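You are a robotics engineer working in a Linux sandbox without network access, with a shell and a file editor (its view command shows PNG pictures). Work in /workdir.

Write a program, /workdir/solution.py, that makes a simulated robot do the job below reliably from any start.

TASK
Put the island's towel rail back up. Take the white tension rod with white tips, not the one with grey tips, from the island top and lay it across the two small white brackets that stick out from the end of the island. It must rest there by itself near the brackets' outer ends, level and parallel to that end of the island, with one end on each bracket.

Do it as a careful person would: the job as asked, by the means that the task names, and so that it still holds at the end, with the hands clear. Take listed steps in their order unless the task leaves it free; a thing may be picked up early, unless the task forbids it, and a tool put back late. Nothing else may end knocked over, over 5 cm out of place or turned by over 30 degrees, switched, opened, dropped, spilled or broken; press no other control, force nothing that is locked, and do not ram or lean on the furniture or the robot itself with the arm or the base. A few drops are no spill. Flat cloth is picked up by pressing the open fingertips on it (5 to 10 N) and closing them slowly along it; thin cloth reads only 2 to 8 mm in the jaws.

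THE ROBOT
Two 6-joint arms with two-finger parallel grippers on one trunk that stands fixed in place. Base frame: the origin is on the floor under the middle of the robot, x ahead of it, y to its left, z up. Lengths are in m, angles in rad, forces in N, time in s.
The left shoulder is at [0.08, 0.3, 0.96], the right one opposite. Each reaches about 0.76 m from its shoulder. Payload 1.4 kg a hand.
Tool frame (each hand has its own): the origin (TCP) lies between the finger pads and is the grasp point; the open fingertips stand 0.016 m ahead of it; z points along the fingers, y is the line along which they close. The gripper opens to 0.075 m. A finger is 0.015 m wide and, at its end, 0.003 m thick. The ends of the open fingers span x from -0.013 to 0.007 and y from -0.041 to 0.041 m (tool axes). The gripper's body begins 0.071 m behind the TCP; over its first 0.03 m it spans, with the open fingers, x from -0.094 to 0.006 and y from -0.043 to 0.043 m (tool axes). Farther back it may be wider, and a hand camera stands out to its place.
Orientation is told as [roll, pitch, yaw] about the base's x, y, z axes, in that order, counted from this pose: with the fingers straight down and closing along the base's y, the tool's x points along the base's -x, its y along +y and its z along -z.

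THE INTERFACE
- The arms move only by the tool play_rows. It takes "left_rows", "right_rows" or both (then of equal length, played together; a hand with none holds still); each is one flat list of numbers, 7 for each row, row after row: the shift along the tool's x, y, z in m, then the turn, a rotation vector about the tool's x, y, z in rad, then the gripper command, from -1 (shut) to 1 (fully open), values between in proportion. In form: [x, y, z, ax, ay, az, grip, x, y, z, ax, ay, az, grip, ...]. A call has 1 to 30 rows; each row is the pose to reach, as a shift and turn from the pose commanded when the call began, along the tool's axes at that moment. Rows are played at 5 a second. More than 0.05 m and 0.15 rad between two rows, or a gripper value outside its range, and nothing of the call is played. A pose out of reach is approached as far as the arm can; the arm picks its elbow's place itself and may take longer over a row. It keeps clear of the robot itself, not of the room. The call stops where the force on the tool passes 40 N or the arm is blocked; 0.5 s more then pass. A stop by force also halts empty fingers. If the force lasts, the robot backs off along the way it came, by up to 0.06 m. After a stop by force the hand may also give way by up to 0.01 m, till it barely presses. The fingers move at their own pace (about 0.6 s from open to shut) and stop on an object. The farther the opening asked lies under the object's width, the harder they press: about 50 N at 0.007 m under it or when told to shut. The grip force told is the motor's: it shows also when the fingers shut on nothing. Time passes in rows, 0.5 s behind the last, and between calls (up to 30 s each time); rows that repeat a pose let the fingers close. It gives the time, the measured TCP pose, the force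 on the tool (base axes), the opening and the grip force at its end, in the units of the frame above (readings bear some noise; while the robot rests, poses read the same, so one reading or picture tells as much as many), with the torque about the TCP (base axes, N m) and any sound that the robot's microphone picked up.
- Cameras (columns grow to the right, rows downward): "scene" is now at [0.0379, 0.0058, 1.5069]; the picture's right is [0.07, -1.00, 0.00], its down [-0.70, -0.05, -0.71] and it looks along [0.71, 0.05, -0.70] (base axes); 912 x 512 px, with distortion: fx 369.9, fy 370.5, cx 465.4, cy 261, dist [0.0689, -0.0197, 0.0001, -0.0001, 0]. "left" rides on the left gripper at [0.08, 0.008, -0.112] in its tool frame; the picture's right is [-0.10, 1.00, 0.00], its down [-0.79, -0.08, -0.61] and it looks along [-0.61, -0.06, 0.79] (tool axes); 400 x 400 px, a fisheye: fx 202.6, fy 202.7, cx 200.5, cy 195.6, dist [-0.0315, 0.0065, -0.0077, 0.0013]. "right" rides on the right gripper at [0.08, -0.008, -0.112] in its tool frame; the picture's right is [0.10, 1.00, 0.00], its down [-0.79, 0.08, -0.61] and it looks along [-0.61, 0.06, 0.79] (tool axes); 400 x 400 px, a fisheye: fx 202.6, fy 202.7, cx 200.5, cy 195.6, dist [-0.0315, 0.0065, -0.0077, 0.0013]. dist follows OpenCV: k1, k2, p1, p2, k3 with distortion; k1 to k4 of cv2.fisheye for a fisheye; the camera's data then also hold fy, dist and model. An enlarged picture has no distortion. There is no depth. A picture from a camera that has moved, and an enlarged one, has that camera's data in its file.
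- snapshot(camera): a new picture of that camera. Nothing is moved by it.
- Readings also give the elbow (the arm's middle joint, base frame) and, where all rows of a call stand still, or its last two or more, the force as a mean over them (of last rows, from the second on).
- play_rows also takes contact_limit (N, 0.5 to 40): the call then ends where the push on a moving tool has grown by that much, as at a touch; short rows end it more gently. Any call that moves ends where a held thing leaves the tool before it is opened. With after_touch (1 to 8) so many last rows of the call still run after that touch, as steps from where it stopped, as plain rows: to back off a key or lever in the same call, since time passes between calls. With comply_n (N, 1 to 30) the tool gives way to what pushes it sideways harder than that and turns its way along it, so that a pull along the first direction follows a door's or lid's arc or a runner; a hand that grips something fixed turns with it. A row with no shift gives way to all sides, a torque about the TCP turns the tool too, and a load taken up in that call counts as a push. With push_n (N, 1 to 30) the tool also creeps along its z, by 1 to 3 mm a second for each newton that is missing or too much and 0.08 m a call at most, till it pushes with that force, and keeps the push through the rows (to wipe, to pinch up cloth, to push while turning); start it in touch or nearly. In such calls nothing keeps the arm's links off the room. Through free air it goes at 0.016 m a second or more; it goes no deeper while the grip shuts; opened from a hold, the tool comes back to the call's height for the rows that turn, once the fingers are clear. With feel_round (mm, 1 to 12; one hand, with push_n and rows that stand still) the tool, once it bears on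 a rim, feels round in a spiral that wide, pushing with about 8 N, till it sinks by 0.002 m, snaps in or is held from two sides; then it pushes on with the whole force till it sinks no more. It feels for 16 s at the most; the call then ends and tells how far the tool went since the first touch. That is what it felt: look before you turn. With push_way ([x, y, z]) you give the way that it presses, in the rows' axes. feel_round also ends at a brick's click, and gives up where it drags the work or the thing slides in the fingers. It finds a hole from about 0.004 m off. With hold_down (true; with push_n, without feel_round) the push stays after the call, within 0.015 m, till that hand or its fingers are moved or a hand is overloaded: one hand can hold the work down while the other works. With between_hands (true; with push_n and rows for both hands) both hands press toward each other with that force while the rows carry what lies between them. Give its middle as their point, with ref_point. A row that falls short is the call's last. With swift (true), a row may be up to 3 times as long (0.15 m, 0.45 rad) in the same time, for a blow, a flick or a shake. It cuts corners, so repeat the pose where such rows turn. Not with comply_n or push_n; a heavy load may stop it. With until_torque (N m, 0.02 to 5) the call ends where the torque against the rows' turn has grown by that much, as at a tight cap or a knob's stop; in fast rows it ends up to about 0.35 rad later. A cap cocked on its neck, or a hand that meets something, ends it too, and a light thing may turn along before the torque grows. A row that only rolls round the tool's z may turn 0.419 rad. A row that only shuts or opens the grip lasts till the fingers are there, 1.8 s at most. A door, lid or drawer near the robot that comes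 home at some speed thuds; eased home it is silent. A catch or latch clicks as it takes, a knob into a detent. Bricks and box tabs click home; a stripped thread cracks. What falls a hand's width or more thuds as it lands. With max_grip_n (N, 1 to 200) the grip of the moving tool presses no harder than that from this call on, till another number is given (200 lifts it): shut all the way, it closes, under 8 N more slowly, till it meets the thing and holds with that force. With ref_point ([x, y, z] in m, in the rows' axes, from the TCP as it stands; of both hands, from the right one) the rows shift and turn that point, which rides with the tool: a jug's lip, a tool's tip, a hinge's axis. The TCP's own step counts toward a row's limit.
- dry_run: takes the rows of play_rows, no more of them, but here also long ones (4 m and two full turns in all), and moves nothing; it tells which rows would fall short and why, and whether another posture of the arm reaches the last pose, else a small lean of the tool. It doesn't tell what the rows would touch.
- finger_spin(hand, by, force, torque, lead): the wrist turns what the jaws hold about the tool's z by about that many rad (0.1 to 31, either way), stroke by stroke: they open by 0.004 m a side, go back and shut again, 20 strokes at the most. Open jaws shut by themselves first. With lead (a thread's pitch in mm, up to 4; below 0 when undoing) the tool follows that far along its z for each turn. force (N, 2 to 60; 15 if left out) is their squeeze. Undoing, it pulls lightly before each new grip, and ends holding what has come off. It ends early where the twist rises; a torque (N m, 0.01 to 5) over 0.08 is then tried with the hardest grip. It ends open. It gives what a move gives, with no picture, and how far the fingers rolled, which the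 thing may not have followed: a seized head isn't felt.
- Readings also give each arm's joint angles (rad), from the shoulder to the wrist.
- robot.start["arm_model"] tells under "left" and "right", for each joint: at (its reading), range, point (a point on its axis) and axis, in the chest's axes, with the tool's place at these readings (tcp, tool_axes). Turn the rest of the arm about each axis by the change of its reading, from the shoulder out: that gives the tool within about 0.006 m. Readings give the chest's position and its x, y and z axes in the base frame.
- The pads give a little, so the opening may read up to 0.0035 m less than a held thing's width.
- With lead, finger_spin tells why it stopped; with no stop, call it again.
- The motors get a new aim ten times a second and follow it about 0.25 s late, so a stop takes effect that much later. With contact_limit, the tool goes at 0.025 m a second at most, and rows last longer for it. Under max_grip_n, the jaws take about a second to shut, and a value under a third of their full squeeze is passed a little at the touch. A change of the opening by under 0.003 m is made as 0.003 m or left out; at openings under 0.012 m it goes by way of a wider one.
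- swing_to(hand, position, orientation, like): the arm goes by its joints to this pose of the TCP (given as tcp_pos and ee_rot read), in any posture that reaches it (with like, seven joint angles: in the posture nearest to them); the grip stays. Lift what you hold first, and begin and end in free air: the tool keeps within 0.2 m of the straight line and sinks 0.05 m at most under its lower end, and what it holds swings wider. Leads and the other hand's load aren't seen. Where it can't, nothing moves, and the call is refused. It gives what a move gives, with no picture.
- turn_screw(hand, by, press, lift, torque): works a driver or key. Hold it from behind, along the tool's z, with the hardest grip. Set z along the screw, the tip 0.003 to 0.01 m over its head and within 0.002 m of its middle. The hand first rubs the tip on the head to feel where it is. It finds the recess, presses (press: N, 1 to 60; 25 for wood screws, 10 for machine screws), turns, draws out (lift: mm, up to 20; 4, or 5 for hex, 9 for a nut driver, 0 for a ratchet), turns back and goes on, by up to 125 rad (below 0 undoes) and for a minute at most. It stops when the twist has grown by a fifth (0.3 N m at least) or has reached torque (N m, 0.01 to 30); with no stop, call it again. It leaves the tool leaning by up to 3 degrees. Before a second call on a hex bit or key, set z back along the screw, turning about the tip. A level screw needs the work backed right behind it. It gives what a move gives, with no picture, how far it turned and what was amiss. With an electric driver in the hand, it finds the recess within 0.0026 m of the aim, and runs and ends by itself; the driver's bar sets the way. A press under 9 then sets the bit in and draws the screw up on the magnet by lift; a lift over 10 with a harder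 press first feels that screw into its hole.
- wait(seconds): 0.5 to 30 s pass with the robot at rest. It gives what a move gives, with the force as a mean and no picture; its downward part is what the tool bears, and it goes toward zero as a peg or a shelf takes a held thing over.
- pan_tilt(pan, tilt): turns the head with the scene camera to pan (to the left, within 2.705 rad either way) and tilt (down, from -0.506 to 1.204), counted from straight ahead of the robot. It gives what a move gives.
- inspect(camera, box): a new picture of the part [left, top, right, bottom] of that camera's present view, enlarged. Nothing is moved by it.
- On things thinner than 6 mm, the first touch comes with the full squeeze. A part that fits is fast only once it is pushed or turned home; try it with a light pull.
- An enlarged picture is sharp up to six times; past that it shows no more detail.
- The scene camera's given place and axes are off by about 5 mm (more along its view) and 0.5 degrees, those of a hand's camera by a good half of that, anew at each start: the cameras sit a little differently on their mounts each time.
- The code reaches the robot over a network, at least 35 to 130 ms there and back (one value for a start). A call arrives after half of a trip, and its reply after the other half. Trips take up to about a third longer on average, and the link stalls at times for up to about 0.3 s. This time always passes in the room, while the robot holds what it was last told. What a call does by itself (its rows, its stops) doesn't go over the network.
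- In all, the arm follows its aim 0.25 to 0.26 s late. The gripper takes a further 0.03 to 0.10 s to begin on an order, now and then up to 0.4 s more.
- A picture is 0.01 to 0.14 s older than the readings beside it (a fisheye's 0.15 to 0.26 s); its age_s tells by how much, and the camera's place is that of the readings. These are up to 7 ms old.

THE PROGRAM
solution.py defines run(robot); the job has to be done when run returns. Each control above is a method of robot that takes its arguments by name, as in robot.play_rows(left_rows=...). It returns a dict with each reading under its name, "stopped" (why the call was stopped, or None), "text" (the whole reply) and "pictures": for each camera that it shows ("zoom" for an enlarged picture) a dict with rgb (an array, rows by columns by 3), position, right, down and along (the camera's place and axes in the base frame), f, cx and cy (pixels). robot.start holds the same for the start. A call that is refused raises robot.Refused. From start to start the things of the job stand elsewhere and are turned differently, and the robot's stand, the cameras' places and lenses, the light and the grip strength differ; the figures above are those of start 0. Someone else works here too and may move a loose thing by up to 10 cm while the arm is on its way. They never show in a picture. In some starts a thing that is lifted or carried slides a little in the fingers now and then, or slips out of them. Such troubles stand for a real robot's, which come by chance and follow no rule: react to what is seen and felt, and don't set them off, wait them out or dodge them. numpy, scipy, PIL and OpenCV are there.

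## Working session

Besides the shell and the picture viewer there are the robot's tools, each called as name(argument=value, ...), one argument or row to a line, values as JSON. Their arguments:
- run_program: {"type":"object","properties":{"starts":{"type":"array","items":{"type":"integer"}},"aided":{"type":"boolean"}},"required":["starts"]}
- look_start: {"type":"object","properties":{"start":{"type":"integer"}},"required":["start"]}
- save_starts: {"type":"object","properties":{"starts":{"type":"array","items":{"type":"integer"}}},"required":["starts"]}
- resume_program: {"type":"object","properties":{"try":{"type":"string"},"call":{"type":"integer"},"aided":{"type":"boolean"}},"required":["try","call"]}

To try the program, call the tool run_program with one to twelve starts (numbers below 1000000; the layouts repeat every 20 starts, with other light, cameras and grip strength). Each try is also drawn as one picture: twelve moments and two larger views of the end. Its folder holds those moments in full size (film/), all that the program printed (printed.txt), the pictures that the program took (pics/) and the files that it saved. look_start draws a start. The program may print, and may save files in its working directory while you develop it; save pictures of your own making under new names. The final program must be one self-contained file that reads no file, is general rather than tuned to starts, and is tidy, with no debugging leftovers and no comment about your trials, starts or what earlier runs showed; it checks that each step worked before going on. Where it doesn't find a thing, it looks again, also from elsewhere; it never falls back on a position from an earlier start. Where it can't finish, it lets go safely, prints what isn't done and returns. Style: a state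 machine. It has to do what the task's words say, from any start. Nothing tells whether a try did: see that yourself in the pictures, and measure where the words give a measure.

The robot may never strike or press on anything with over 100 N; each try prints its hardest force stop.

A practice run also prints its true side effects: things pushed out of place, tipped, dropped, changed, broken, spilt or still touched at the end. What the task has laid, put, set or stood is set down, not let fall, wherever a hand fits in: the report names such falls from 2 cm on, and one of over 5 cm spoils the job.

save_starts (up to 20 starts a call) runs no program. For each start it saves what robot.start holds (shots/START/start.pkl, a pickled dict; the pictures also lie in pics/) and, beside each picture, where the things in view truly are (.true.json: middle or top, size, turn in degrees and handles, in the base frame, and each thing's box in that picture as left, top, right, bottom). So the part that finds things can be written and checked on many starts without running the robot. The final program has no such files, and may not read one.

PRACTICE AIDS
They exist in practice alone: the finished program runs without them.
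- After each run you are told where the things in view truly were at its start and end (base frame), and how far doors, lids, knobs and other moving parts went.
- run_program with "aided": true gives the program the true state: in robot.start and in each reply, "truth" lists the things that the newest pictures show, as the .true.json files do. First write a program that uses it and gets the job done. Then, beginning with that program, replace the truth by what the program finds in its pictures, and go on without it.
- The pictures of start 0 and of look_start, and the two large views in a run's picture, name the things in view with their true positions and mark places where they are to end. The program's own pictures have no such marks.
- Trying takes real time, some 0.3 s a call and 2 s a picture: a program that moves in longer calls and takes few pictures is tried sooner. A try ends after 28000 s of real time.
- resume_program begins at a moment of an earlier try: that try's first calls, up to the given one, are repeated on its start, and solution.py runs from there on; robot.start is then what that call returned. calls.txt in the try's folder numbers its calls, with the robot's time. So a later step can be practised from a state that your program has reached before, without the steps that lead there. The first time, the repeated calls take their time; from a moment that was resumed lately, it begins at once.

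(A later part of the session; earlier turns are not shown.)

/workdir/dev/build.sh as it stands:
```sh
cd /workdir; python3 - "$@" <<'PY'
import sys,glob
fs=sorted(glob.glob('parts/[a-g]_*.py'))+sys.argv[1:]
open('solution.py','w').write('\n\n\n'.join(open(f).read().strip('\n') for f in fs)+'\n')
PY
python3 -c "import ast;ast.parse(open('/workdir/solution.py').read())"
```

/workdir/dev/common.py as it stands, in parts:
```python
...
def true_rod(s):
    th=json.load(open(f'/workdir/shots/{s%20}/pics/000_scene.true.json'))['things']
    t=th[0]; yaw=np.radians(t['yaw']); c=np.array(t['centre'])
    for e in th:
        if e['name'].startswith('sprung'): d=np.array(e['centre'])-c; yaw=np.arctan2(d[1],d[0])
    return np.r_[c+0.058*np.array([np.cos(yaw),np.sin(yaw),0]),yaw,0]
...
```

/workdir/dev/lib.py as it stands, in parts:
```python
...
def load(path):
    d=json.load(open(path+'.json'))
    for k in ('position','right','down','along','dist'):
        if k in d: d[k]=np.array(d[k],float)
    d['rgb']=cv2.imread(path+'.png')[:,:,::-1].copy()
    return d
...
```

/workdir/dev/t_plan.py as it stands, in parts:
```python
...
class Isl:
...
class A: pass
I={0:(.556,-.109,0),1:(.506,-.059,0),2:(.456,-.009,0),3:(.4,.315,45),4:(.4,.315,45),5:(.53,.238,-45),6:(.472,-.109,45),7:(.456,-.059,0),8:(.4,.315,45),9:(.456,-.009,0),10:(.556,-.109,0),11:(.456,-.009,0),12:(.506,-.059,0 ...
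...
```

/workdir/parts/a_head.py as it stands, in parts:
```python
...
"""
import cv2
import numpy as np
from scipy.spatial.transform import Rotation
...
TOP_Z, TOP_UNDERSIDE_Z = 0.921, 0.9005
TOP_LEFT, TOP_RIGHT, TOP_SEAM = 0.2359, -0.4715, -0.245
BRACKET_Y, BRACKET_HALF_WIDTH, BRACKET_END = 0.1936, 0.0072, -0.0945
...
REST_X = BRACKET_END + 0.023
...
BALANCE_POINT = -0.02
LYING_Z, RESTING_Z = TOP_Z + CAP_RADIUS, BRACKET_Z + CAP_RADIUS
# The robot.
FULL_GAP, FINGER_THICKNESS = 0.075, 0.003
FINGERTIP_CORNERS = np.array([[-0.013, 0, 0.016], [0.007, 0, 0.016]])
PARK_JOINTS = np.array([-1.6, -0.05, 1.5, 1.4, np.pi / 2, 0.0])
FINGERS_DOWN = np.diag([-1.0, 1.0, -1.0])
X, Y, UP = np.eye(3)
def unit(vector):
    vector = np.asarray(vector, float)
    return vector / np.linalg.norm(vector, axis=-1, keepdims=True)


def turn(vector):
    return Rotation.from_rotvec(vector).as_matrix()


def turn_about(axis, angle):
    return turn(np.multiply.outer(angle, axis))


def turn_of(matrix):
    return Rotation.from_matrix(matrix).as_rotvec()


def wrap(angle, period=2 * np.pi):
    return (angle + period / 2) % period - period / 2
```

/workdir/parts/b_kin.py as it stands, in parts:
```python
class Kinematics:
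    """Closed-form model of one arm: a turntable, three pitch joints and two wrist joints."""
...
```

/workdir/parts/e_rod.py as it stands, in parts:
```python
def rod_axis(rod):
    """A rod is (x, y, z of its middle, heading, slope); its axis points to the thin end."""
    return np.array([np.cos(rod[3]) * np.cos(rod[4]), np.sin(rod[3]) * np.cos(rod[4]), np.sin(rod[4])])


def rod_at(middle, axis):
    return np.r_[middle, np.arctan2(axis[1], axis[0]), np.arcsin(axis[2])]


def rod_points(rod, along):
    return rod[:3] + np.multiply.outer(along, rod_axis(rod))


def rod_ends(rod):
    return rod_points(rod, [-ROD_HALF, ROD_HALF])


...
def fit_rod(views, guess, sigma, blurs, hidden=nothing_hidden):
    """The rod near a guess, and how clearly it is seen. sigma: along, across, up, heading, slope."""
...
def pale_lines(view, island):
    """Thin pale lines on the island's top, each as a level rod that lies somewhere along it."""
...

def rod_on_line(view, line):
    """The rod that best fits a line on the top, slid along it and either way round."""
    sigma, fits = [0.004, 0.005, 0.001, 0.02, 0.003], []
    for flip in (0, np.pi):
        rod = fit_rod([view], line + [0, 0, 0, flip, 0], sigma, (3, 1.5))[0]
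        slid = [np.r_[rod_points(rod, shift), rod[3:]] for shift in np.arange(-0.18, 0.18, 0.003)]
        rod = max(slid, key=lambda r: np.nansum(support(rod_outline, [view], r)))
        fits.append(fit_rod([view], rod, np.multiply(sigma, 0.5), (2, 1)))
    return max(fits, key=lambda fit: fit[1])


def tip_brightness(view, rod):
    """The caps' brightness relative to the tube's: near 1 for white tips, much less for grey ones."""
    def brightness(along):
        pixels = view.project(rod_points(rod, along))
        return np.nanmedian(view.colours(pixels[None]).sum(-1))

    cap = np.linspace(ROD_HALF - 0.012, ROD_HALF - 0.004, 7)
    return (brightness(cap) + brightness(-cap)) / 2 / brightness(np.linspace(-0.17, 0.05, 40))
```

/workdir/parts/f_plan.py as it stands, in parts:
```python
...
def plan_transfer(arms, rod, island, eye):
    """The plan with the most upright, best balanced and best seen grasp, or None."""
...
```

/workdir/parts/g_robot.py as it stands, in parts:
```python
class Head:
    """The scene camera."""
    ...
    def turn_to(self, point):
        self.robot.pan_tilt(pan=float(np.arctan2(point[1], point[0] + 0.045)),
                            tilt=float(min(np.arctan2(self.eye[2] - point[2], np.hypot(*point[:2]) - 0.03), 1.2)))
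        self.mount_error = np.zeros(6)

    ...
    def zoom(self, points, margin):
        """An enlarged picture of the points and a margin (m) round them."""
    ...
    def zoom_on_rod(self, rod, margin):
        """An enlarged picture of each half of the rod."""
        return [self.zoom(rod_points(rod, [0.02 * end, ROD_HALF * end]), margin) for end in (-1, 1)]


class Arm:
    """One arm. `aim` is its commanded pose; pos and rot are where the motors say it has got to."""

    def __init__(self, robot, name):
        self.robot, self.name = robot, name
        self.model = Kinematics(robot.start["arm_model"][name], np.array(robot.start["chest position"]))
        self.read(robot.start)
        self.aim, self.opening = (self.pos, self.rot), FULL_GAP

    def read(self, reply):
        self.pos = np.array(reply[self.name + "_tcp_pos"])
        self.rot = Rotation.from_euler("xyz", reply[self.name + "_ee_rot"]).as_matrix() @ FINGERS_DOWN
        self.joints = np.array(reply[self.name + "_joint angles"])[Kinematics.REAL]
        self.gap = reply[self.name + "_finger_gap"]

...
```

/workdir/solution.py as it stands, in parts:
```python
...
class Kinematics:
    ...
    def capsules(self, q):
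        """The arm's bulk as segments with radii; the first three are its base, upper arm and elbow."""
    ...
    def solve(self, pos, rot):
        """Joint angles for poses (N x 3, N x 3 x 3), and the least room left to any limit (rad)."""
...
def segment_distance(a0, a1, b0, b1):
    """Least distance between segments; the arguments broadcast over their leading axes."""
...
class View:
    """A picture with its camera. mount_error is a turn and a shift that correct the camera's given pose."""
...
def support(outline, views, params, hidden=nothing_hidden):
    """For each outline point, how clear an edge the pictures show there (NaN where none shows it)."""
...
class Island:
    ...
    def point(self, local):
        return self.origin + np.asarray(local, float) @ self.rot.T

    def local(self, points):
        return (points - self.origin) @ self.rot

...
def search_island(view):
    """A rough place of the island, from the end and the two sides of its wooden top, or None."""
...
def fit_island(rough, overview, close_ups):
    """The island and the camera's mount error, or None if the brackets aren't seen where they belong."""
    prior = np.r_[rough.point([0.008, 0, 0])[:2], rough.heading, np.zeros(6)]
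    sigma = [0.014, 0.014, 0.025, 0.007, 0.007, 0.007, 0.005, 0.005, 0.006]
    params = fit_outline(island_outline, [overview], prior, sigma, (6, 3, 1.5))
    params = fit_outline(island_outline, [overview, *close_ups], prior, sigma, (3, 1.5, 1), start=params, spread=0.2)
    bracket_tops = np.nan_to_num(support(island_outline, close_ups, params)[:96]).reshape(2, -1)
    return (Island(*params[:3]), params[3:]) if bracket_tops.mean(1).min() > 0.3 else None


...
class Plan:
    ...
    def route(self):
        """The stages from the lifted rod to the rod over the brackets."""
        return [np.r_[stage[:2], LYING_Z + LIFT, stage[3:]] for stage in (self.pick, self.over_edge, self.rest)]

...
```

View /workdir/runs/008_start1/film.png

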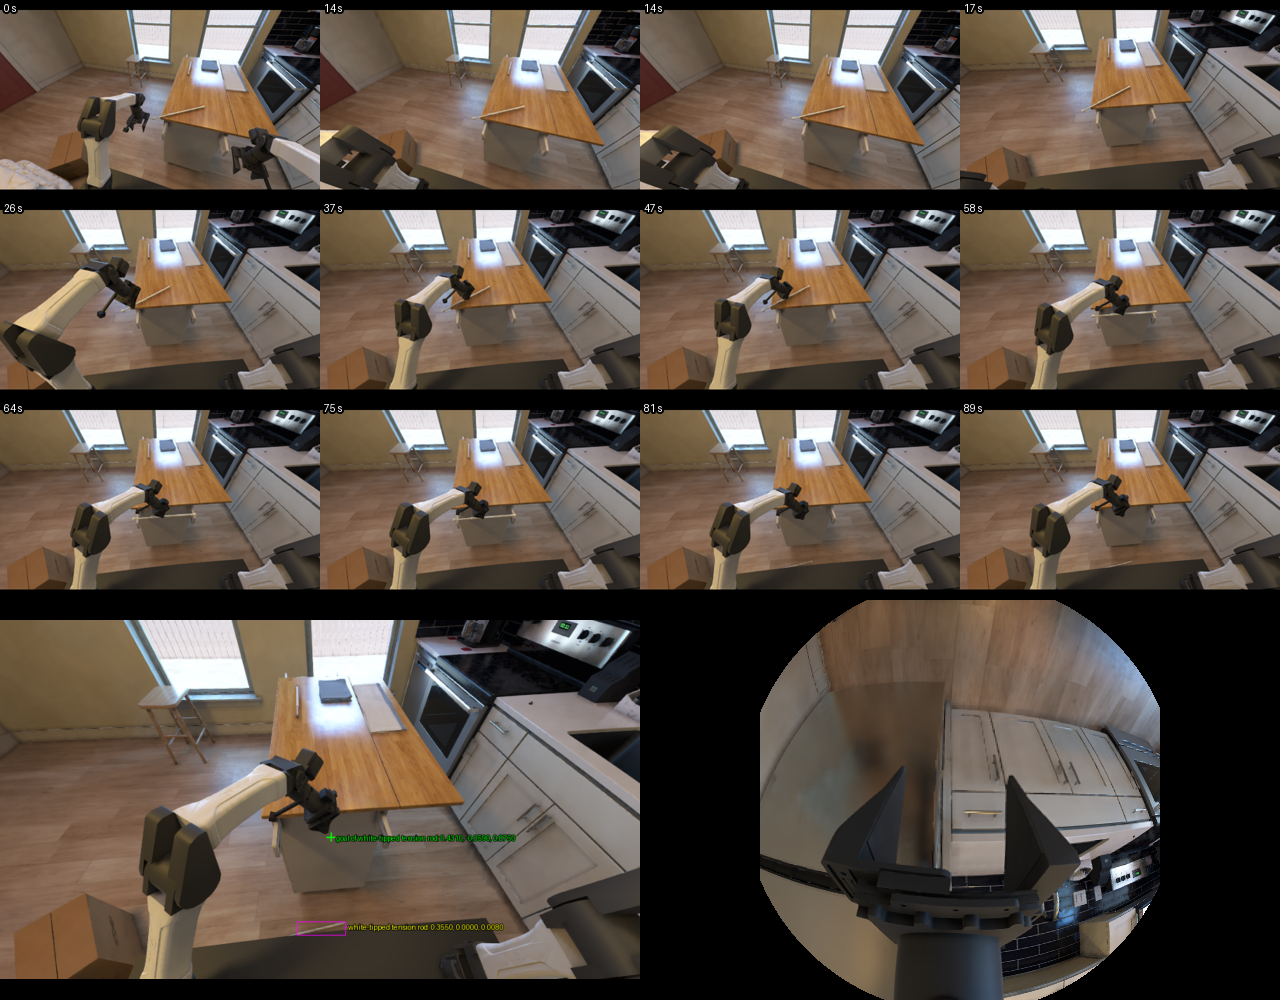

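```bash
cd /workdir && cat dev/t_plan.py; cat dev/lib.py; python3 -c "
import json
d=json.load(open('shots/1/pics/000_scene.true.json'))
print(json.dumps(d)[:1800])"; nproc
```

```text
exec(open('dev/common.py').read())
for f in ('a_head','b_kin','f_plan'): exec(open(f'parts/{f}.py').read())
def rod_axis(rod): return np.array([np.cos(rod[3]) * np.cos(rod[4]), np.sin(rod[3]) * np.cos(rod[4]), np.sin(rod[4])])
def rod_ends(rod): return rod[:3]-ROD_HALF*rod_axis(rod), rod[:3]+ROD_HALF*rod_axis(rod)
class Isl:
    def __init__(s,x,y,h): s.heading=np.radians(h); s.rot=turn(UP*s.heading); s.o=np.array([x,y,0])
    def point(s,p): return s.o+np.array(p)@s.rot.T
class A: pass
I={0:(.556,-.109,0),1:(.506,-.059,0),2:(.456,-.009,0),3:(.4,.315,45),4:(.4,.315,45),5:(.53,.238,-45),6:(.472,-.109,45),7:(.456,-.059,0),8:(.4,.315,45),9:(.456,-.009,0),10:(.556,-.109,0),11:(.456,-.009,0),12:(.506,-.059,0),13:(.472,-.109,45),14:(.435,.35,45),15:(.53,.167,-45),16:(.456,-.059,0),17:(.506,-.059,0),18:(.456,-.059,0),19:(.506,-.009,0)}
if __name__=='__main__':
  for s in range(20):
    d=pickle.load(open(f'shots/{s}/start.pkl','rb')); arms=[]
    for h in ('left','right'):
        a=A(); a.name=h; a.model=Kinematics(d['arm_model'][h],np.array(d['chest position'])); arms.append(a)
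    t=time.time(); eye=d['pictures']['scene']['position']; p=plan_transfer(arms,true_rod(s),Isl(*I[s]),eye)
    if p is None: print(s,None); continue
    print(s,p.arm.name,'along %.2f lean %.0f rolls'%(p.along,np.degrees(p.lean)),np.degrees([p.pick[4],p.over_edge[4],p.rest[4]]),'turn %.0f blind %.2f t %.1f'%(np.degrees(p.rest[3]-p.pick[3]),p.blindness(eye),time.time()-t))
import json, pickle, numpy as np, cv2
from scipy.spatial.transform import Rotation as Rot
def load(path):
    d=json.load(open(path+'.json'))
    for k in ('position','right','down','along','dist'):
        if k in d: d[k]=np.array(d[k],float)
    d['rgb']=cv2.imread(path+'.png')[:,:,::-1].copy()
    return d
def axes(p): return np.array([p['right'],p['down'],p['along']])
def project(p,X):
    X=np.asarray(X,float); c=(X-p['position'])@axes(p).T
    x,y=c[...,0]/c[...,2],c[...,1]/c[...,2]
    m=p.get('model')
    if m=='radial':
        k1,k2,p1,p2,k3=p['dist']; r2=x*x+y*y; g=1+k1*r2+k2*r2**2+k3*r2**3
        x,y=x*g+2*p1*x*y+p2*(r2+2*x*x),y*g+p1*(r2+2*y*y)+2*p2*x*y
    elif m=='fisheye':
        r=np.hypot(c[...,0],c[...,1]); t=np.arctan2(r,c[...,2]); k=p['dist']
        td=t*(1+k[0]*t**2+k[1]*t**4+k[2]*t**6+k[3]*t**8)
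        x,y=c[...,0]/r*td,c[...,1]/r*td
    return np.stack([p['f']*x+p['cx'],p.get('fy',p['f'])*y+p['cy']],-1)
def ray(p,uv):
    uv=np.asarray(uv,float).reshape(-1,1,2)
    K=np.array([[p['f'],0,p['cx']],[0,p.get('fy',p['f']),p['cy']],[0,0,1]])
    m=p.get('model')
    if m=='radial': n=cv2.undistortPoints(uv,K,p['dist'])
    elif m=='fisheye': n=cv2.fisheye.undistortPoints(uv,K,p['dist'])
    else: n=(uv-K[:2,2])/np.diag(K)[:2]
    n=n.reshape(-1,2); d=np.c_[n,np.ones(len(n))]@axes(p)
    return d/np.linalg.norm(d,axis=1,keepdims=True)
def onz(p,uv,z):
    d=ray(p,uv); return p['position']+d*((z-p['position'][2])/d[:,2])[:,None]
{"time_s": 0.0, "things": [{"name": "white-tipped tension rod", "centre": [0.611, 0.007, 0.93], "size": [0.289, 0.017, 0.017], "yaw": 122.0, "tilt": 0, "foot_top_z": [0.921, 0.939], "box": [477, 273, 584, 303]}, {"name": "sprung end of the white-tipped tension rod", "centre": [0.511, 0.166, 0.93], "moves": "slides", "axis": [0.53, -0.85, 0.0], "now": -0.0, "shut_open": [0.0, 0.05], "box": [433, 298, 479, 313]}]}
2
```

```bash
cd /workdir && cat > dev/t_moved.py <<'EOF'
exec(open('dev/t_plan.py').read().split("if __name__")[0])
rng=np.random.default_rng(0)
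for s in range(20):
    d=pickle.load(open(f'shots/{s}/start.pkl','rb')); arms=[]
    for h in ('left','right'):
        a=A(); a.name=h; a.model=Kinematics(d['arm_model'][h],np.array(d['chest position'])); arms.append(a)
    eye=d['pictures']['scene']['position']; isl=Isl(*I[s]); r=true_rod(s)
    out=[]
    for k in range(-1,8):
        rr=r.copy()
        if k>=0: rr[:3]+=0.1*isl.rot@[np.cos(k*np.pi/4),np.sin(k*np.pi/4),0]
        loc=(rr[:3]-isl.o)@isl.rot
        if loc[0]<0.01 or loc[1]>0.22: out.append('   off  '); continue
        p=plan_transfer(arms,rr,isl,eye)
        out.append('  NONE  ' if p is None else '%s%3.0f/%3.0f'%(p.arm.name[0],np.degrees(p.lean),np.degrees(p.pick[4])))
    print('%2d'%s,np.round((r[:3]-isl.o)@isl.rot,2)[:2],' '.join(out),flush=True)
EOF
time python3 dev/t_moved.py
```

```text
 0 [0.04 0.12] r 35/-15 r-20/ 35 r 35/-38    off      off      off      off   r-15/ 15 r-20/ 30
 1 [0.07 0.12] l 35/ 10 l 35/ 32 l 35/ 20 l 35/  2    off      off      off   l 35/ 18 l 35/ 35
 2 [0.15 0.14] l 35/  5 l 35/ 32 l 35/ 20    off   l 20/  2 l 20/  0 l 30/  2 l 35/ 10 l 35/ 32
 3 [0.12 0.04] l 10/  2 l 10/ 12 l 10/  7 l 10/  2 l 10/  0 l 10/  0 l 10/  0 l 10/  5 l 10/ 12
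 4 [0.22 0.02] l 10/ 12 l 15/ 30 l 10/ 22 l 10/ 10 l 10/  2 l 10/  0 l 15/  5 l-20/-12 l 30/ 28
 5 [ 0.16 -0.17] l 25/ -5 l 35/-10 l 35/ -7 l 30/ -5 l 15/  0 l 10/  0 l 10/ -2 l 25/ -2 l 35/-10
 6 [0.24 0.09] l 30/  0 l 35/ -2 l 30/  0 l 30/  0 l 30/  0 l 30/  0 l 35/ -2 l 35/-18 l 35/ -2
 7 [0.08 0.06] r-20/ 12 r-20/ 32 l 35/ 22 l 30/  7 l 20/  0    off   r 15/ -2 r-15/  7 r -5/ 25
 8 [0.15 0.06] l 10/  2 l 25/ 12 l 10/  7 l 10/  0 l 10/  0 l 10/  0 l 10/  0 l 15/  2 l 30/  7
 9 [ 0.13 -0.13] r 35/  5 r 35/ 25 r 35/ 25 r 35/ 18 r 25/  5 r 20/  0 r 15/  0 r 30/  0 r 35/ 10
10 [ 0.06 -0.03] r 35/ -5 r 35/-35 r 35/-35 r 35/-10    off      off      off   r 35/ -7 r 35/-20
11 [ 0.1  -0.12] r 30/ -5 r 35/-20 r 35/-18 r 35/-10 r 20/ -2    off   r 15/  0 r 25/ -5 r 35/-18
12 [ 0.07 -0.05] r 35/ -5 r 35/-25 r 35/-28 r 35/ -7    off      off      off   r 30/  0 r 35/ -5
13 [0.28 0.06] l 35/  5 l 35/ 12 l 35/  2 l 30/  0 l 30/  0 l 30/  0 l 35/ 10 l 35/ 20 l 35/ 22
14 [ 0.13 -0.2 ] l 35/-22 l 35/-38 l 35/-22 l 35/ -7 l 25/ -7 l 35/-12 l 35/-28 l 35/-40 l 35/-45
15 [ 0.21 -0.08] r 35/  0 r 35/  0 l 35/-42 l 35/-20 l 35/  0 l 25/  0 l 25/ -7 r 35/  0 r 35/  0
16 [ 0.17 -0.16] r 35/ -5 r 35/-20 r 35/-10 r 35/ -5 r 20/  0 r 15/  0 r 15/ -2 r 35/ -7 r 35/-20
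17 [ 0.16 -0.06]   NONE     NONE     NONE     NONE   r 35/  7 r 35/  0 r 35/  0 r 35/ 12   NONE  
18 [0.17 0.08] l 35/  0   NONE   l 35/ 15 l 35/  0 l 25/  0 l 25/  0 l 35/  0 r 35/ 18 r 35/ 28
19 [ 0.06 -0.19] r 25/  0 r 35/ 10 r 35/  0 r 30/  5    off      off      off   r 25/  0 r 35/  0
real	0m16.830s
user	0m16.826s
sys	0m0.088s
```

```bash
cd /workdir && cat > parts/f_plan.py <<'EOF'
HOVER, LIFT, DRAG_LIFT = 0.05, 0.035, 0.012
LEANS = np.radians(np.arange(-25, 36, 5))
ROLLS = np.radians(sorted(np.arange(-45, 45.1, 2.5), key=abs))
FIRM_ROLL = np.radians(26)
BALANCED_HOLDS = np.arange(-0.10, 0.041, 0.02)
ALL_HOLDS = np.r_[np.arange(-0.16, 0.041, 0.02), 0.11, 0.13, 0.15]
JOINT_ROOM = 0.07


def hand_pose(hold, heading, lean, roll):
    """The tool's pose with the fingertips round a level rod at the point `hold`.

    The hand leans along the rod (toward its camera if positive) and rolls about the rod.
    """
    rod_frame = turn_about(UP, heading) @ turn_about(X, roll)
    leaning = turn_about(Y, -np.asarray(lean)) @ FINGERS_DOWN
    tips_below = -(leaning[..., 2, :] @ FINGERTIP_CORNERS.T).min(-1)
    return hold + rod_frame[..., 2] * (tips_below - 0.006)[..., None], rod_frame @ leaning


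def least_roll(model, holds, heading, lean):
    """For each candidate, the smallest roll with which the arm reaches all its holds (NaN if none does)."""
    rolls = np.full(len(lean), np.nan)
    for roll in ROLLS:
        left = np.flatnonzero(np.isnan(rolls))
        if len(left):
            poses = [hand_pose(hold[left], heading[left], lean[left], np.full(len(left), roll)) for hold in holds]
            rolls[left[np.all([model.solve(*pose)[1] > JOINT_ROOM for pose in poses], 0)]] = roll
    return rolls


class Plan:
    """How one arm takes the rod and moves it through stages, each (x, y, z of the hold, heading, roll).

    The first stage is the pick, the last is where the rod is set down, and the route lies between them.
    """

    def __init__(self, arm, along, lean, facing, stages, to_brackets):
        self.arm, self.along, self.lean, self.facing = arm, along, lean, facing
        self.pick, *self.route, self.rest = stages
        self.to_brackets = to_brackets

    def pose(self, stage):
        return hand_pose(stage[:3], stage[3], self.lean, stage[4])

    def rod(self, stage):
        rod = np.r_[stage[:3], stage[3] + self.facing, 0]
        return np.r_[rod_points(rod, -self.along), rod[3:]]

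    def way_in(self):
        """The direction in which the fingers go round the rod."""
        return -turn_about(UP, self.pick[3]) @ turn_about(X, self.pick[4]) @ UP

    def route_is_free(self):
        stages = np.vstack([np.linspace(a, b, 12) for a, b in zip(self.route, self.route[1:])])
        poses = hand_pose(stages[:, :3], stages[:, 3], np.full(len(stages), self.lean), stages[:, 4])
        joints, room = self.arm.model.solve(*poses)
        if room.min() < 0.02 or abs(np.diff(joints, axis=0)).max() > 0.6:
            return False
        for q, stage in zip(joints, stages):
            starts, ends, radii = (part[:3] for part in self.arm.model.capsules(q))
            if (segment_distance(*rod_ends(self.rod(stage)), starts, ends) < radii + 0.03).any():
                return False
        return True

    def blindness(self, eye):
        """How much of the set-down rod the arm hides from the head camera, its ends counting most."""
        spots = rod_points(self.rod(self.rest), [-0.2, -0.185, -0.15, -0.1, 0.065, 0.09, 0.15, 0.185, 0.2])
        q = self.arm.model.solve(*self.pose(self.rest))[0][0]
        return self.arm.model.hides(q, eye, spots) @ [2, 2, 1, 1, 1, 1, 1, 2, 2] / 13


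def best_plan(options):
    return next((plan for _, plan in sorted(options, key=lambda option: option[0]) if plan.route_is_free()), None)


def plan_transfer(arms, rod, island, eye):
    """The plan onto the brackets with the most upright, best balanced and best seen grasp, or None."""
    along, lean, facing, way = (a.ravel() for a in np.meshgrid(
        BALANCED_HOLDS, LEANS, [0, np.pi], [-np.pi / 2, np.pi / 2]))
    pick, pick_heading = rod_points(rod, along), rod[3] + facing
    rest_heading = pick_heading + wrap(island.heading + way - rod[3])
    rest = island.point([REST_X, 0, RESTING_Z]) + along[:, None] * turn_about(UP, island.heading + way)[..., 0]
    lifted, above = pick + LIFT * UP, rest + (rod[2] + LIFT - RESTING_Z) * UP
    turned = above + (0.03 - REST_X) * island.rot[:, 0] * (rod[2] > TOP_Z)
    options = []
    for arm in arms:
        rolls = np.array([least_roll(arm.model, [pick, lifted], pick_heading, lean),
                          least_roll(arm.model, [turned], rest_heading, lean),
                          least_roll(arm.model, [rest, above], rest_heading, lean)])
        cost = ((rolls[0] / 0.2) ** 2 + (rolls[1] / 0.8) ** 2 + (rolls[2] / 0.2) ** 2 + (lean / 0.55) ** 2
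                + ((along - BALANCE_POINT) / 0.06) ** 2 + 0.2 * abs(rest_heading - pick_heading))
        cost[abs(rolls[0]) > FIRM_ROLL] = np.nan
        if rod[2] < TOP_Z:
            cost[abs(rest_heading - pick_heading) > 1] = np.nan
        for i in np.argsort(cost)[:min(40, np.isfinite(cost).sum())]:
            stages = [np.r_[hold[i], heading[i], rolls[part, i]] for hold, heading, part in (
                (pick, pick_heading, 0), (lifted, pick_heading, 0), (turned, rest_heading, 1),
                (above, rest_heading, 2), (rest, rest_heading, 2))]
            plan = Plan(arm, along[i], lean[i], facing[i], stages, True)
            options.append((cost[i] + 4 * plan.blindness(eye), plan))
    return best_plan(options)


def plan_fetch(arms, rod, island):
    """A plan that draws a far rod over the top toward the brackets, or None."""
    along, lean, facing = (a.ravel() for a in np.meshgrid(ALL_HOLDS, LEANS, [0, np.pi]))
    shift = island.point([0.09, 0, rod[2]]) - rod[:3]
    shift *= min(1, 0.12 / np.linalg.norm(shift))
    pick, heading, lift = rod_points(rod, along), rod[3] + facing, DRAG_LIFT * UP
    options = []
    for arm in arms:
        rolls = np.array([least_roll(arm.model, [hold, hold + lift], heading, lean) for hold in (pick, pick + shift)])
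        cost = (rolls[0] / 0.2) ** 2 + (lean / 0.55) ** 2 + ((along - BALANCE_POINT) / 0.12) ** 2 + abs(rolls[1])
        for i in np.argsort(cost)[:min(10, np.isfinite(cost).sum())]:
            stages = [np.r_[pick[i] + offset, heading[i], rolls[part, i]]
                      for offset, part in ((0, 0), (lift, 0), (shift + lift, 1), (shift, 1))]
            options.append((cost[i], Plan(arm, along[i], lean[i], facing[i], stages, False)))
    return best_plan(options)
EOF
python3 - <<'EOF'
s=open('/workdir/parts/g_robot.py').read()
s=s[:s.index('class Arm:')]+'''class Stopped(Exception):
    """A move ended early."""


class Arm:
    """One arm. `aim` is its commanded pose; pos and rot are where the motors say it has got to."""

    def __init__(self, robot, name):
        self.robot, self.name = robot, name
        self.model = Kinematics(robot.start["arm_model"][name], np.array(robot.start["chest position"]))
        self.read(robot.start)
        self.aim, self.opening = (self.pos, self.rot), FULL_GAP

    def read(self, reply):
        self.pos = np.array(reply[self.name + "_tcp_pos"])
        self.rot = Rotation.from_euler("xyz", reply[self.name + "_ee_rot"]).as_matrix() @ FINGERS_DOWN
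        self.joints = np.array(reply[self.name + "_joint angles"])[Kinematics.REAL]
        self.gap = reply[self.name + "_finger_gap"]

    def holds_rod(self):
        return self.opening == 0 and 0.005 < self.gap < 0.02

    def play(self, poses, openings=None, **options):
        openings = np.broadcast_to(self.opening if openings is None else openings, len(poses))
        for first in range(0, len(poses), 30):
            (pos0, rot0), batch = self.aim, list(zip(poses, openings))[first:first + 30]
            rows = [[*(pos - pos0) @ rot0, *turn_of(rot0.T @ rot), 2 * opening / FULL_GAP - 1]
                    for (pos, rot), opening in batch]
            reply = self.robot.play_rows(**{self.name + "_rows": np.ravel(rows).tolist()}, **options)
            self.read(reply)
            self.aim, self.opening = batch[-1]
            if reply["stopped"]:
                self.aim = (self.pos, self.rot)
                raise Stopped(reply["stopped"])

    def fingers(self, *openings):
        """Sets these openings, one a row, with the arm at rest."""
        self.play([self.aim] * len(openings), openings)

    def follow(self, poses, step):
        """Goes along closely spaced poses in rows of about `step`, then rests for a row."""
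        kept = [self.aim]
        for pose, following in zip(poses, poses[1:]):
            pos, rot = kept[-1]
            if max(np.linalg.norm(following[0] - pos), np.linalg.norm(turn_of(following[1] @ rot.T)) / 4) > step:
                kept.append(pose)
        self.play(kept[1:] + poses[-1:] * 2)

    def swing(self, *postures):
        """Goes through joint postures, starting from the commanded one."""
        q0, poses = self.model.solve(*self.aim)[0][0], []
        for q1 in postures:
            count = 1 + int(abs(q1 - q0).sum() / 0.03)
            poses += [self.model.pose(q) for q in np.linspace(q0, q1, count + 1)[1:]]
            q0 = q1
        self.follow(poses, 0.033)

    def glide(self, poses, step=0.018):
        """Follows closely spaced poses, merging into them from the present aim."""
        offset, spin = self.aim[0] - poses[0][0], turn_of(self.aim[1] @ poses[0][1].T)
        self.follow([(pos + share * offset, turn(share * spin) @ rot)
                     for share, (pos, rot) in zip(np.linspace(1, 0, len(poses)), poses)], step)

    def shift(self, offset, spin=np.zeros(3), step=0.01):
        """Moves the aim by an offset and a turn (base axes)."""
        pos, rot = self.aim
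        self.follow([(pos + t * offset, turn(t * spin) @ rot) for t in np.linspace(0, 1, 100)], step)

    def settle(self, pos, rot, tolerance=0.002):
        """Moves till the readings, not just the aim, are at the pose."""
        for _ in range(3):
            offset, spin = pos - self.pos, turn_of(rot @ self.rot.T)
            if max(np.linalg.norm(offset), np.linalg.norm(spin) / 6) < tolerance:
                break
            self.shift(offset, spin)

    def press(self, way, force, reach):
        """Creeps along `way` till something bears the tool. False if nothing has within reach."""
        start, calls = self.pos, 0
        while (self.pos - start) @ way < reach:
            before, calls = self.pos, calls + 1
            self.play([self.aim] * 4, push_n=force, push_way=(way @ self.aim[1]).tolist())
            self.aim = (self.pos, self.aim[1])
            if calls > 1 and (self.pos - before) @ way < 0.001:
                return True
        return False

    def park(self):
        """Rises clear of the island and folds away to the robot's side."""
        if abs(self.joints - PARK_JOINTS).max() > 0.2:
            self.shift(max(SAFE_Z - self.pos[2], 0) * UP, step=0.02)
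            self.swing(np.r_[self.joints[0], PARK_JOINTS[1:]], PARK_JOINTS)

    def unpark(self, pos, rot):
        posture = self.model.solve(pos, rot)[0][0]
        self.swing(np.r_[posture[0], PARK_JOINTS[1:]], posture)

    def hides(self, eye, points):
        return self.model.hides(self.joints, eye, points)

    def look(self):
        return View(self.robot.inspect(camera=self.name, box=[90, 50, 310, 270])["pictures"]["zoom"])
'''
open('/workdir/parts/g_robot.py','w').write(s)
s=open('/workdir/parts/a_head.py').read()
s=s.replace('import cv2\n','from collections import Counter\nfrom enum import Enum, auto\n\nimport cv2\n')
s=s.replace('FULL_GAP, FINGER_THICKNESS = 0.075, 0.003','FULL_GAP, SAFE_Z = 0.075, 0.99')
open('/workdir/parts/a_head.py','w').write(s)
EOF
cat > parts/h_job.py <<'EOF'
CLEARLY_SEEN, WHITE = 0.4, 0.8
APPROACH_GAP = 0.045
SEARCH_PANS = (0, 0.6, -0.6, 0.3, -0.3)


class State(Enum):
    CLEAR_VIEW = auto()
    FIND_ISLAND = auto()
    CHECK_BRACKETS = auto()
    FIND_ROD = auto()
    APPROACH = auto()
    GRASP = auto()
    CARRY = auto()
    ALIGN = auto()
    SET_DOWN = auto()
    LAY_ON_TOP = auto()
    RELEASE = auto()
    RECOVER = auto()
    GIVE_UP = auto()
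    DONE = auto()


class Job:
    """The state machine. Each state has the method of its name, which returns the next state."""

    def __init__(self, robot):
        self.robot, self.head = robot, Head(robot)
        self.arms = [Arm(robot, "left"), Arm(robot, "right")]
        self.arm = self.island = self.rod = self.plan = self.in_hand = None
        self.visits, self.trouble = Counter(), None

    def run(self):
        state = State.CLEAR_VIEW
        while state is not State.DONE:
            self.visits[state] += 1
            if self.visits[state] > 12:
                state = State.GIVE_UP
            try:
                state = getattr(self, state.name.lower())()
            except (Stopped, self.robot.Refused) as stop:
                state = self.fail(f"a move was cut short ({stop})", State.DONE if state is State.GIVE_UP else State.RECOVER)

    def fail(self, trouble, state):
        self.trouble = trouble
        print(f"{trouble}; next: {state.name}")
        return state

    # States

    def clear_view(self):
        for arm in self.arms:
            arm.park()
        return State.CHECK_BRACKETS if self.island else State.FIND_ISLAND

    def find_island(self):
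        head, visit = self.head, self.visits[State.FIND_ISLAND] - 1
        if visit >= len(SEARCH_PANS):
            return State.GIVE_UP
        aside = turn_about(UP, SEARCH_PANS[visit])
        head.turn_to(aside @ [0.6, 0, TOP_Z])
        rough = search_island(head.look())
        if rough is None:
            return self.fail("the island isn't in view", State.FIND_ISLAND)
        head.turn_to(turn_about(UP, SEARCH_PANS[visit] / 3) @ rough.point([0.05, 0, TOP_Z]))
        head.look()
        overview = head.zoom(rough.point([[x, y, TOP_Z] for x in (-0.12, 0.25) for y in (TOP_LEFT, TOP_RIGHT)]), 0.02)
        close_ups = [head.zoom(rough.point([[-0.11, y, 0.8], [0.02, y, TOP_Z]]), 0.02) for y in (BRACKET_Y, -BRACKET_Y)]
        found = fit_island(rough, overview, close_ups)
        if found is None:
            return self.fail("the brackets aren't seen", State.FIND_ISLAND)
        self.island, head.mount_error = found
        return State.CHECK_BRACKETS

    def check_brackets(self):
        self.head.look()
        rod = self.rod_on_brackets()
        if rod is None:
            return State.FIND_ROD
        self.robot.wait(seconds=2)
        later = self.rod_on_brackets()
        if later is None or abs(rod_ends(later) - rod_ends(rod)).max() > 0.002:
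            return self.fail("the rod isn't at rest on the brackets", State.CHECK_BRACKETS)
        if self.misplacement(later) < 1.6:
            print("The rod rests on both brackets, near their outer ends.")
            return State.DONE
        self.rod = later
        return self.fail("the rod lies on the brackets, but not in its place", State.APPROACH)

    def find_rod(self):
        for line in sorted(pale_lines(self.head.look(), self.island), key=lambda rod: np.hypot(*rod[:2])):
            view = self.head.zoom(rod_points(line, [-0.3, 0.3]), 0.02)
            rod, clearness = rod_on_line(view, line)
            if clearness > CLEARLY_SEEN and tip_brightness(view, rod) > WHITE:
                self.rod = rod
                return State.APPROACH
        return self.fail("the white-tipped rod isn't seen", State.FIND_ISLAND)

    def approach(self):
        plan = plan_transfer(self.arms, self.rod, self.island, self.head.eye)
        if plan is None and self.rod[2] > TOP_Z:
            plan = plan_fetch(self.arms, self.rod, self.island)
        if plan is None:
            return self.fail("the rod is out of reach", State.GIVE_UP)
        self.plan, self.arm = plan, plan.arm
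        pos, rot = plan.pose(plan.pick)
        self.arm.opening = APPROACH_GAP
        self.arm.unpark(pos - (HOVER + LYING_Z - self.rod[2]) * plan.way_in(), rot)
        seen = self.rod
        for sigma, blurs in (([0.01, 0.012, 0.008, 0.06, 0.06], (8, 4, 2, 1)), ([0.003, 0.004, 0.005, 0.03, 0.03], (4, 2, 1))):
            seen, clearness = fit_rod([self.arm.look()], seen, sigma, blurs)
            if clearness < CLEARLY_SEEN or not self.rod_is_unmoved():
                return self.fail("the rod is no longer where it was", State.CLEAR_VIEW)
            pos, rot = plan.pose(np.r_[rod_points(seen, plan.along), seen[3] + plan.facing, plan.pick[4]])
            self.arm.settle(pos - 0.015 * plan.way_in(), rot)
        return State.GRASP

    def grasp(self):
        arm, way = self.arm, self.plan.way_in()
        if self.rod[2] < TOP_Z:
            arm.settle(arm.pos + 0.021 * way, arm.rot)
        elif not arm.press(way, 2, 0.04):
            return self.fail("the fingers didn't meet the top", State.RECOVER)
        arm.fingers(0.037, 0.03, 0.024, 0.019)
        if self.rod[2] > TOP_Z and abs(self.plan.pick[4]) > 0.1:
            arm.press(-UP, 2, 0.02)
        arm.fingers(0.015, 0.012, 0, 0, 0)
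        if not arm.holds_rod():
            return self.fail("the fingers shut on no rod", State.RECOVER)
        if not self.look_at_held(self.rod):
            return self.fail("the rod isn't seen in the fingers", State.RELEASE)
        return State.CARRY

    def carry(self):
        plan, arm = self.plan, self.arm
        arm.shift(plan.route[0][:3] - plan.pick[:3])
        for start, end in zip(plan.route, plan.route[1:]):
            if not arm.holds_rod():
                return self.fail("the rod has slipped out", State.RECOVER)
            arm.glide([plan.pose(stage) for stage in np.linspace(start, end, 100)])
        self.clearance = 0.028
        return State.ALIGN if plan.to_brackets else State.LAY_ON_TOP

    def align(self):
        goal = self.plan.rod(self.plan.rest)
        goal[2] += self.clearance
        for _ in range(3):
            self.bring_to(goal)
            if not self.arm.holds_rod():
                return self.fail("the rod has slipped out", State.RECOVER)
            if not self.look_at_held(self.held()):
                return self.fail("the held rod isn't seen", State.LAY_ON_TOP)
            if self.misplacement(self.held()) < 0.6:
                break
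        return State.SET_DOWN

    def set_down(self):
        arm = self.arm
        borne = arm.press(-UP, 3, self.held()[2] - RESTING_Z + 0.018)
        if not arm.holds_rod():
            return self.fail("the rod has slipped out", State.RECOVER)
        rod = self.held()
        if borne and abs(rod[2] - RESTING_Z) < 0.02 and self.look_at_held(np.r_[rod[:2], RESTING_Z, rod[3], 0]):
            if self.misplacement(self.held()) < 1:
                return State.RELEASE
            self.clearance = 0.014
            trouble = "the rod isn't in its place yet"
        else:
            self.clearance = 0.04
            trouble = "the brackets don't bear the rod"
        arm.shift((RESTING_Z + self.clearance - self.held()[2] + 0.004) * UP)
        return self.fail(trouble, State.ALIGN)

    def lay_on_top(self):
        plan, arm = self.plan, self.arm
        if plan.to_brackets:
            arm.shift(max(LYING_Z + LIFT - self.held()[2], 0) * UP)
            for start, end in zip(plan.route[::-1], plan.route[-2::-1]):
                arm.glide([plan.pose(stage) for stage in np.linspace(start, end, 100)])
        arm.press(-UP, 2, 0.08)
        return State.RELEASE

    def release(self):
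        arm = self.arm
        gap = max(arm.gap, 0.011)
        arm.fingers(*[gap + 0.004] * 8)
        arm.fingers(*np.repeat(gap + np.arange(0.008, 0.034, 0.004), 2))
        arm.shift(0.03 * UP, step=0.006)
        return State.CLEAR_VIEW

    def recover(self):
        if self.arm and self.arm.holds_rod():
            return State.LAY_ON_TOP
        return State.CLEAR_VIEW

    def give_up(self):
        print(f"Not done: {self.trouble}.")
        return State.DONE

    # What the states share

    def held(self):
        """The rod in the fingers, by the arm's readings."""
        middle, axis = self.in_hand
        return rod_at(self.arm.pos + self.arm.rot @ middle, self.arm.rot @ axis)

    def look_at_held(self, guess):
        """Finds the rod in the fingers anew. One camera can't tell height and slope, so these stay as guessed."""
        arm = self.arm
        rod, clearness = locate_rod(self.head.zoom_on_rod(guess, 0.035), guess, arm.hides)
        if clearness > CLEARLY_SEEN:
            self.in_hand = (rod[:3] - arm.pos) @ arm.rot, rod_axis(rod) @ arm.rot
        return clearness > CLEARLY_SEEN

    def bring_to(self, goal):
        rod = self.held()
        spin = turn(np.cross(rod_axis(rod), rod_axis(goal)))
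        self.arm.settle(goal[:3] + spin @ (self.arm.pos - rod[:3]), spin @ self.arm.rot, 0.0015)

    def misplacement(self, rod):
        """How far the rod's ends are from their places over the brackets; 1 is just good enough."""
        ends = self.island.local(rod_ends(rod))
        return max(abs(ends[:, 0] - REST_X).max() / 0.006, abs(ends[:, 1].mean()) / 0.0045)

    def rod_is_unmoved(self):
        rod, clearness = locate_rod(self.head.zoom_on_rod(self.rod, 0.035), self.rod, self.arm.hides)
        return clearness > CLEARLY_SEEN and abs(rod_ends(rod) - rod_ends(self.rod)).max() < 0.008

    def rod_on_brackets(self):
        island = self.island
        views = [self.head.zoom(island.point([[x, y, RESTING_Z] for x in (-0.1, 0.0) for y in (0, side * 0.22)]), 0.01)
                 for side in (1, -1)]
        rod, clearness = max((locate_rod(views, np.r_[island.point([x, 0, RESTING_Z]), island.heading + way, 0])
                              for x in (REST_X, REST_X + 0.035) for way in (np.pi / 2, -np.pi / 2)),
                             key=lambda fit: fit[1])
        return rod if clearness > CLEARLY_SEEN else None


def run(robot):
    Job(robot).run()
EOF
python3 - <<'EOF'
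s=open('/workdir/parts/e_rod.py').read()
old=s[s.index('def rod_on_line('):s.index('def tip_brightness')]
new='''def locate_rod(views, guess, hidden=nothing_hidden, slide=0.05):
    """The rod at the guess's height and slope, and how clearly it is seen. It may lie up to `slide` further along."""
    rod = fit_rod(views, guess, [0.004, 0.012, 1e-4, 0.06, 1e-4], (12, 6, 3), hidden)[0]
    slid = [np.r_[rod_points(rod, shift), rod[3:]] for shift in np.arange(-slide, slide, 0.002)]
    rod = max(slid, key=lambda r: np.nansum(support(rod_outline, views, r, hidden) - 0.3))
    return fit_rod(views, rod, [0.002, 0.002, 1e-4, 0.01, 1e-4], (2, 1), hidden)


'''+old
open('/workdir/parts/e_rod.py','w').write(s.replace(old,new))
EOF
cat > dev/spy.py <<'EOF'
import pickle, time
np.set_printoptions(precision=4, suppress=True, linewidth=200)
LOG=open("trace.txt","w"); REC=[]
def log(*a): print(*a,file=LOG,flush=True)
class Spy:
    def __init__(s, robot): s.r=robot; s.start=robot.start; s.Refused=robot.Refused; s.last=robot.start; s.truth=robot.start.get("truth"); s.n=0; s.job=None
    def __getattr__(s, name):
        def call(**kw):
            rep=getattr(s.r,name)(**kw); s.n+=1
            if "clock" in rep: s.last=rep
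            if rep.get("truth"): s.truth=rep["truth"]
            if rep.get("stopped"): log("  [stop]", s.n, rep["stopped"])
            if name=="play_rows":
                h="left" if "left_rows" in kw else "right"; pos=np.array(rep[h+"_tcp_pos"]); rot=Rotation.from_euler("xyz",rep[h+"_ee_rot"]).as_matrix()@FINGERS_DOWN
                t=s.rod(); ax=rod_axis(t)@rot; m=(t[:3]-pos)@rot; al=-m@ax; near=m+al*ax
                extra=rep["text"].split("head pan, tilt")[1].split("\n",1)[-1].split("truth")[0][:200].strip()
                log(f"  n{s.n} t{rep['clock']} {h[0]} rows{len(kw[h+'_rows'])//7} {'push' if 'push_n' in kw else '    '} pos",pos,"F",rep[h+"_force"],"gap",rep[h+"_finger_gap"],"rod",t,"| along %.4f near"%al,near,"ax",ax,extra if 'truth' not in extra else '')
            return rep
        return call
    def rod(s):
        t=[x for x in s.truth or [] if x['name']=='white-tipped tension rod']; e=[x for x in s.truth or [] if x['name'].startswith('sprung end of the white')]
        if not t: return np.full(5,np.nan)
        c=np.array(t[0]['centre'])
        if e: a=unit(np.array(e[0]['centre'])-c)
        else: y=np.radians(t[0]['yaw']); a=np.array([np.cos(y),np.sin(y),0])
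        return rod_at(c+0.0557*a,a)
def diff(a,b):
    d=a-b; d[3]=wrap(d[3]); return d
def run(robot):
    spy=Spy(robot); job=Job(spy); g=globals()
    for st in State:
        n=st.name.lower()
        if hasattr(job,n):
            def w(f=getattr(job,n),n=n):
                log(n.upper(),"after call",spy.n); r=f()
                if n=="find_island" and job.island: log("  island",job.island.origin,job.island.heading,job.head.mount_error)
                if n=="approach" and job.plan:
                    p=job.plan; line=f"  plan {p.arm.name} brackets={p.to_brackets} along {p.along:.2f} lean {np.degrees(p.lean):.0f} rolls {np.degrees(p.pick[4]):.0f} {np.degrees(p.rest[4]):.0f} blind {p.blindness(job.head.eye):.2f}"; log(line); print(line)
                return r
            setattr(job,n,w)
    def wrapfit(name):
        f=g[name]
        def w(views,guess,*a,**k):
            r=f(views,guess,*a,**k); t=spy.rod()
            log(f"  {name} n{spy.n} q {r[1]:.2f} fit-guess",diff(r[0],guess),"fit-true",diff(r[0],t),"ends",job.island.local(rod_ends(r[0]))[:,:2].ravel())
            REC.append(dict(name=name,n=spy.n,guess=guess,fit=r[0],q=r[1],true=t,mount=job.head.mount_error,island=(*job.island.origin[:2],job.island.heading),arm=job.arm and (job.arm.name,job.arm.joints,job.arm.pos,job.arm.rot)))
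            return r
        g[name]=w
    wrapfit("locate_rod"); wrapfit("rod_on_line")
    tb=g["tip_brightness"]
    def tb2(*a): r=tb(*a); log("  tips",r); return r
    g["tip_brightness"]=tb2
    fl=job.fail
    def fl2(t,s): log("FAIL",t); return fl(t,s)
    job.fail=fl2
    try: job.run()
    finally: pickle.dump(REC,open("rec.pkl","wb"))
EOF
sed -i 's/\[a-g\]_/[a-h]_/' dev/build.sh; bash dev/build.sh dev/spy.py; grep -n "def run" solution.py
```

```text
746:    def run(self):
952:def run(robot):
984:def run(robot):
```

run_program(
  starts=[1,3],
  aided=true,
)

```text
start 1: the program ran to its end; ended at 85 s after 66 calls; force stops 0; side effects: none; picture: runs/009_start1/film.png
truly, at the start (base frame, m): white-tipped tension rod middle [0.611, 0.007, 0.93], turned 122.0 degrees; sprung end of the white-tipped tension rod middle [0.511, 0.166, 0.93], slid to -0.0 (shut 0.0, open 0.05)
truly, at the end (base frame, m): white-tipped tension rod middle [0.441, -0.116, 0.885], turned 90.0 degrees
truly, parts that move: sprung end of the white-tipped tension rod slides from 0 (shut) to 50 (open) mm: -0 at the start, -0 to -0 on the way, -0 at the end; right island drawer slides from 0 (shut) to 300 (open) mm: 0 at the start, 0 to 0 on the way, 0 at the end
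  plan left brackets=True along 0.02 lean 35 rolls 10 0 blind 0.08
The rod rests on both brackets, near their outer ends.

start 3: the program ran to its end; ended at 214 s after 127 calls; force stops 0; side effects: none; picture: runs/009_start3/film.png
truly, at the start (base frame, m): white-tipped tension rod middle [0.431, 0.487, 0.93], turned -64.0 degrees; right island drawer middle [0.573, 0.6, 0.784], slid to 0.0 (shut 0.0, open 0.3); sprung end of the white-tipped tension rod middle [0.513, 0.318, 0.93], slid to -0.0 (shut 0.0, open 0.05)
truly, at the end (base frame, m): white-tipped tension rod middle [0.431, 0.487, 0.93], turned -64.0 degrees
truly, parts that move: right island drawer slides from 0 (shut) to 300 (open) mm: 0 at the start, 0 to 0 on the way, 0 at the end; sprung end of the white-tipped tension rod slides from 0 (shut) to 50 (open) mm: -0 at the start, -0 to -0 on the way, -0 at the end
the rod lies on the brackets, but not in its place; next: APPROACH
the rod is no longer where it was; next: CLEAR_VIEW
  plan left brackets=True along -0.02 lean 10 rolls 0 0 blind 0.00
the rod lies on the brackets, but not in its place; next: APPROACH
the rod is no longer where it was; next: CLEAR_VIEW
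  plan left brackets=True along -0.02 lean 10 rolls 0 0 blind 0.00
the rod lies on the brackets, but not in its place; next: APPROACH
the rod is no longer where it was; next: CLEAR_VIEW
  plan left brackets=True along 0.00 lean 10 rolls 0 0 blind 0.00
the rod lies on the brackets, but not in its place; next: APPROACH
the rod is no longer where it was; next: CLEAR_VIEW
  plan left brackets=True along -0.02 lean 10 rolls 0 0 blind 0.00
the rod lies on the brackets, but not in its place; next: APPROACH
the rod is no longer where it was; next: CLEAR_VIEW
  plan left brackets=True along -0.02 lean 10 rolls 0 0 blind 0.00
the rod isn't at rest on the brackets; next: CHECK_BRACKETS
the rod lies on the brackets, but not in its place; next: APPROACH
the rod is no longer where it was; next: CLEAR_VIEW
  plan left brackets=True along -0.02 lean 10 rolls 0 0 blind 0.00
the rod lies on the brackets, but not in its place; next: APPROACH
the rod is no longer where it was; next: CLEAR_VIEW
  plan left brackets=True along -0.02 lean 10 rolls 0 0 blind 0.00
the rod lies on the brackets, but not in its place; next: APPROACH
the rod is no longer where it was; next: CLEAR_VIEW
  plan left brackets=True along -0.02 lean 10 rolls 0 0 blind 0.00
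the rod lies on the brackets, but not in its place; next: APPROACH
the rod is no longer where it was; next: CLEAR_VIEW
  plan left brackets=True along -0.02 lean 10 rolls 0 0 blind 0.00
the rod lies on the brackets, but not in its place; next: APPROACH
the rod is no longer where it was; next: CLEAR_VIEW
  plan left brackets=True along -0.02 lean 10 rolls 0 0 blind 0.00
the rod lies on the brackets, but not in its place; next: APPROACH
the rod is no longer where it was; next: CLEAR_VIEW
  plan left brackets=True along -0.02 lean 10 rolls 0 0 blind 0.00
Not done: the rod is no longer where it was.
```

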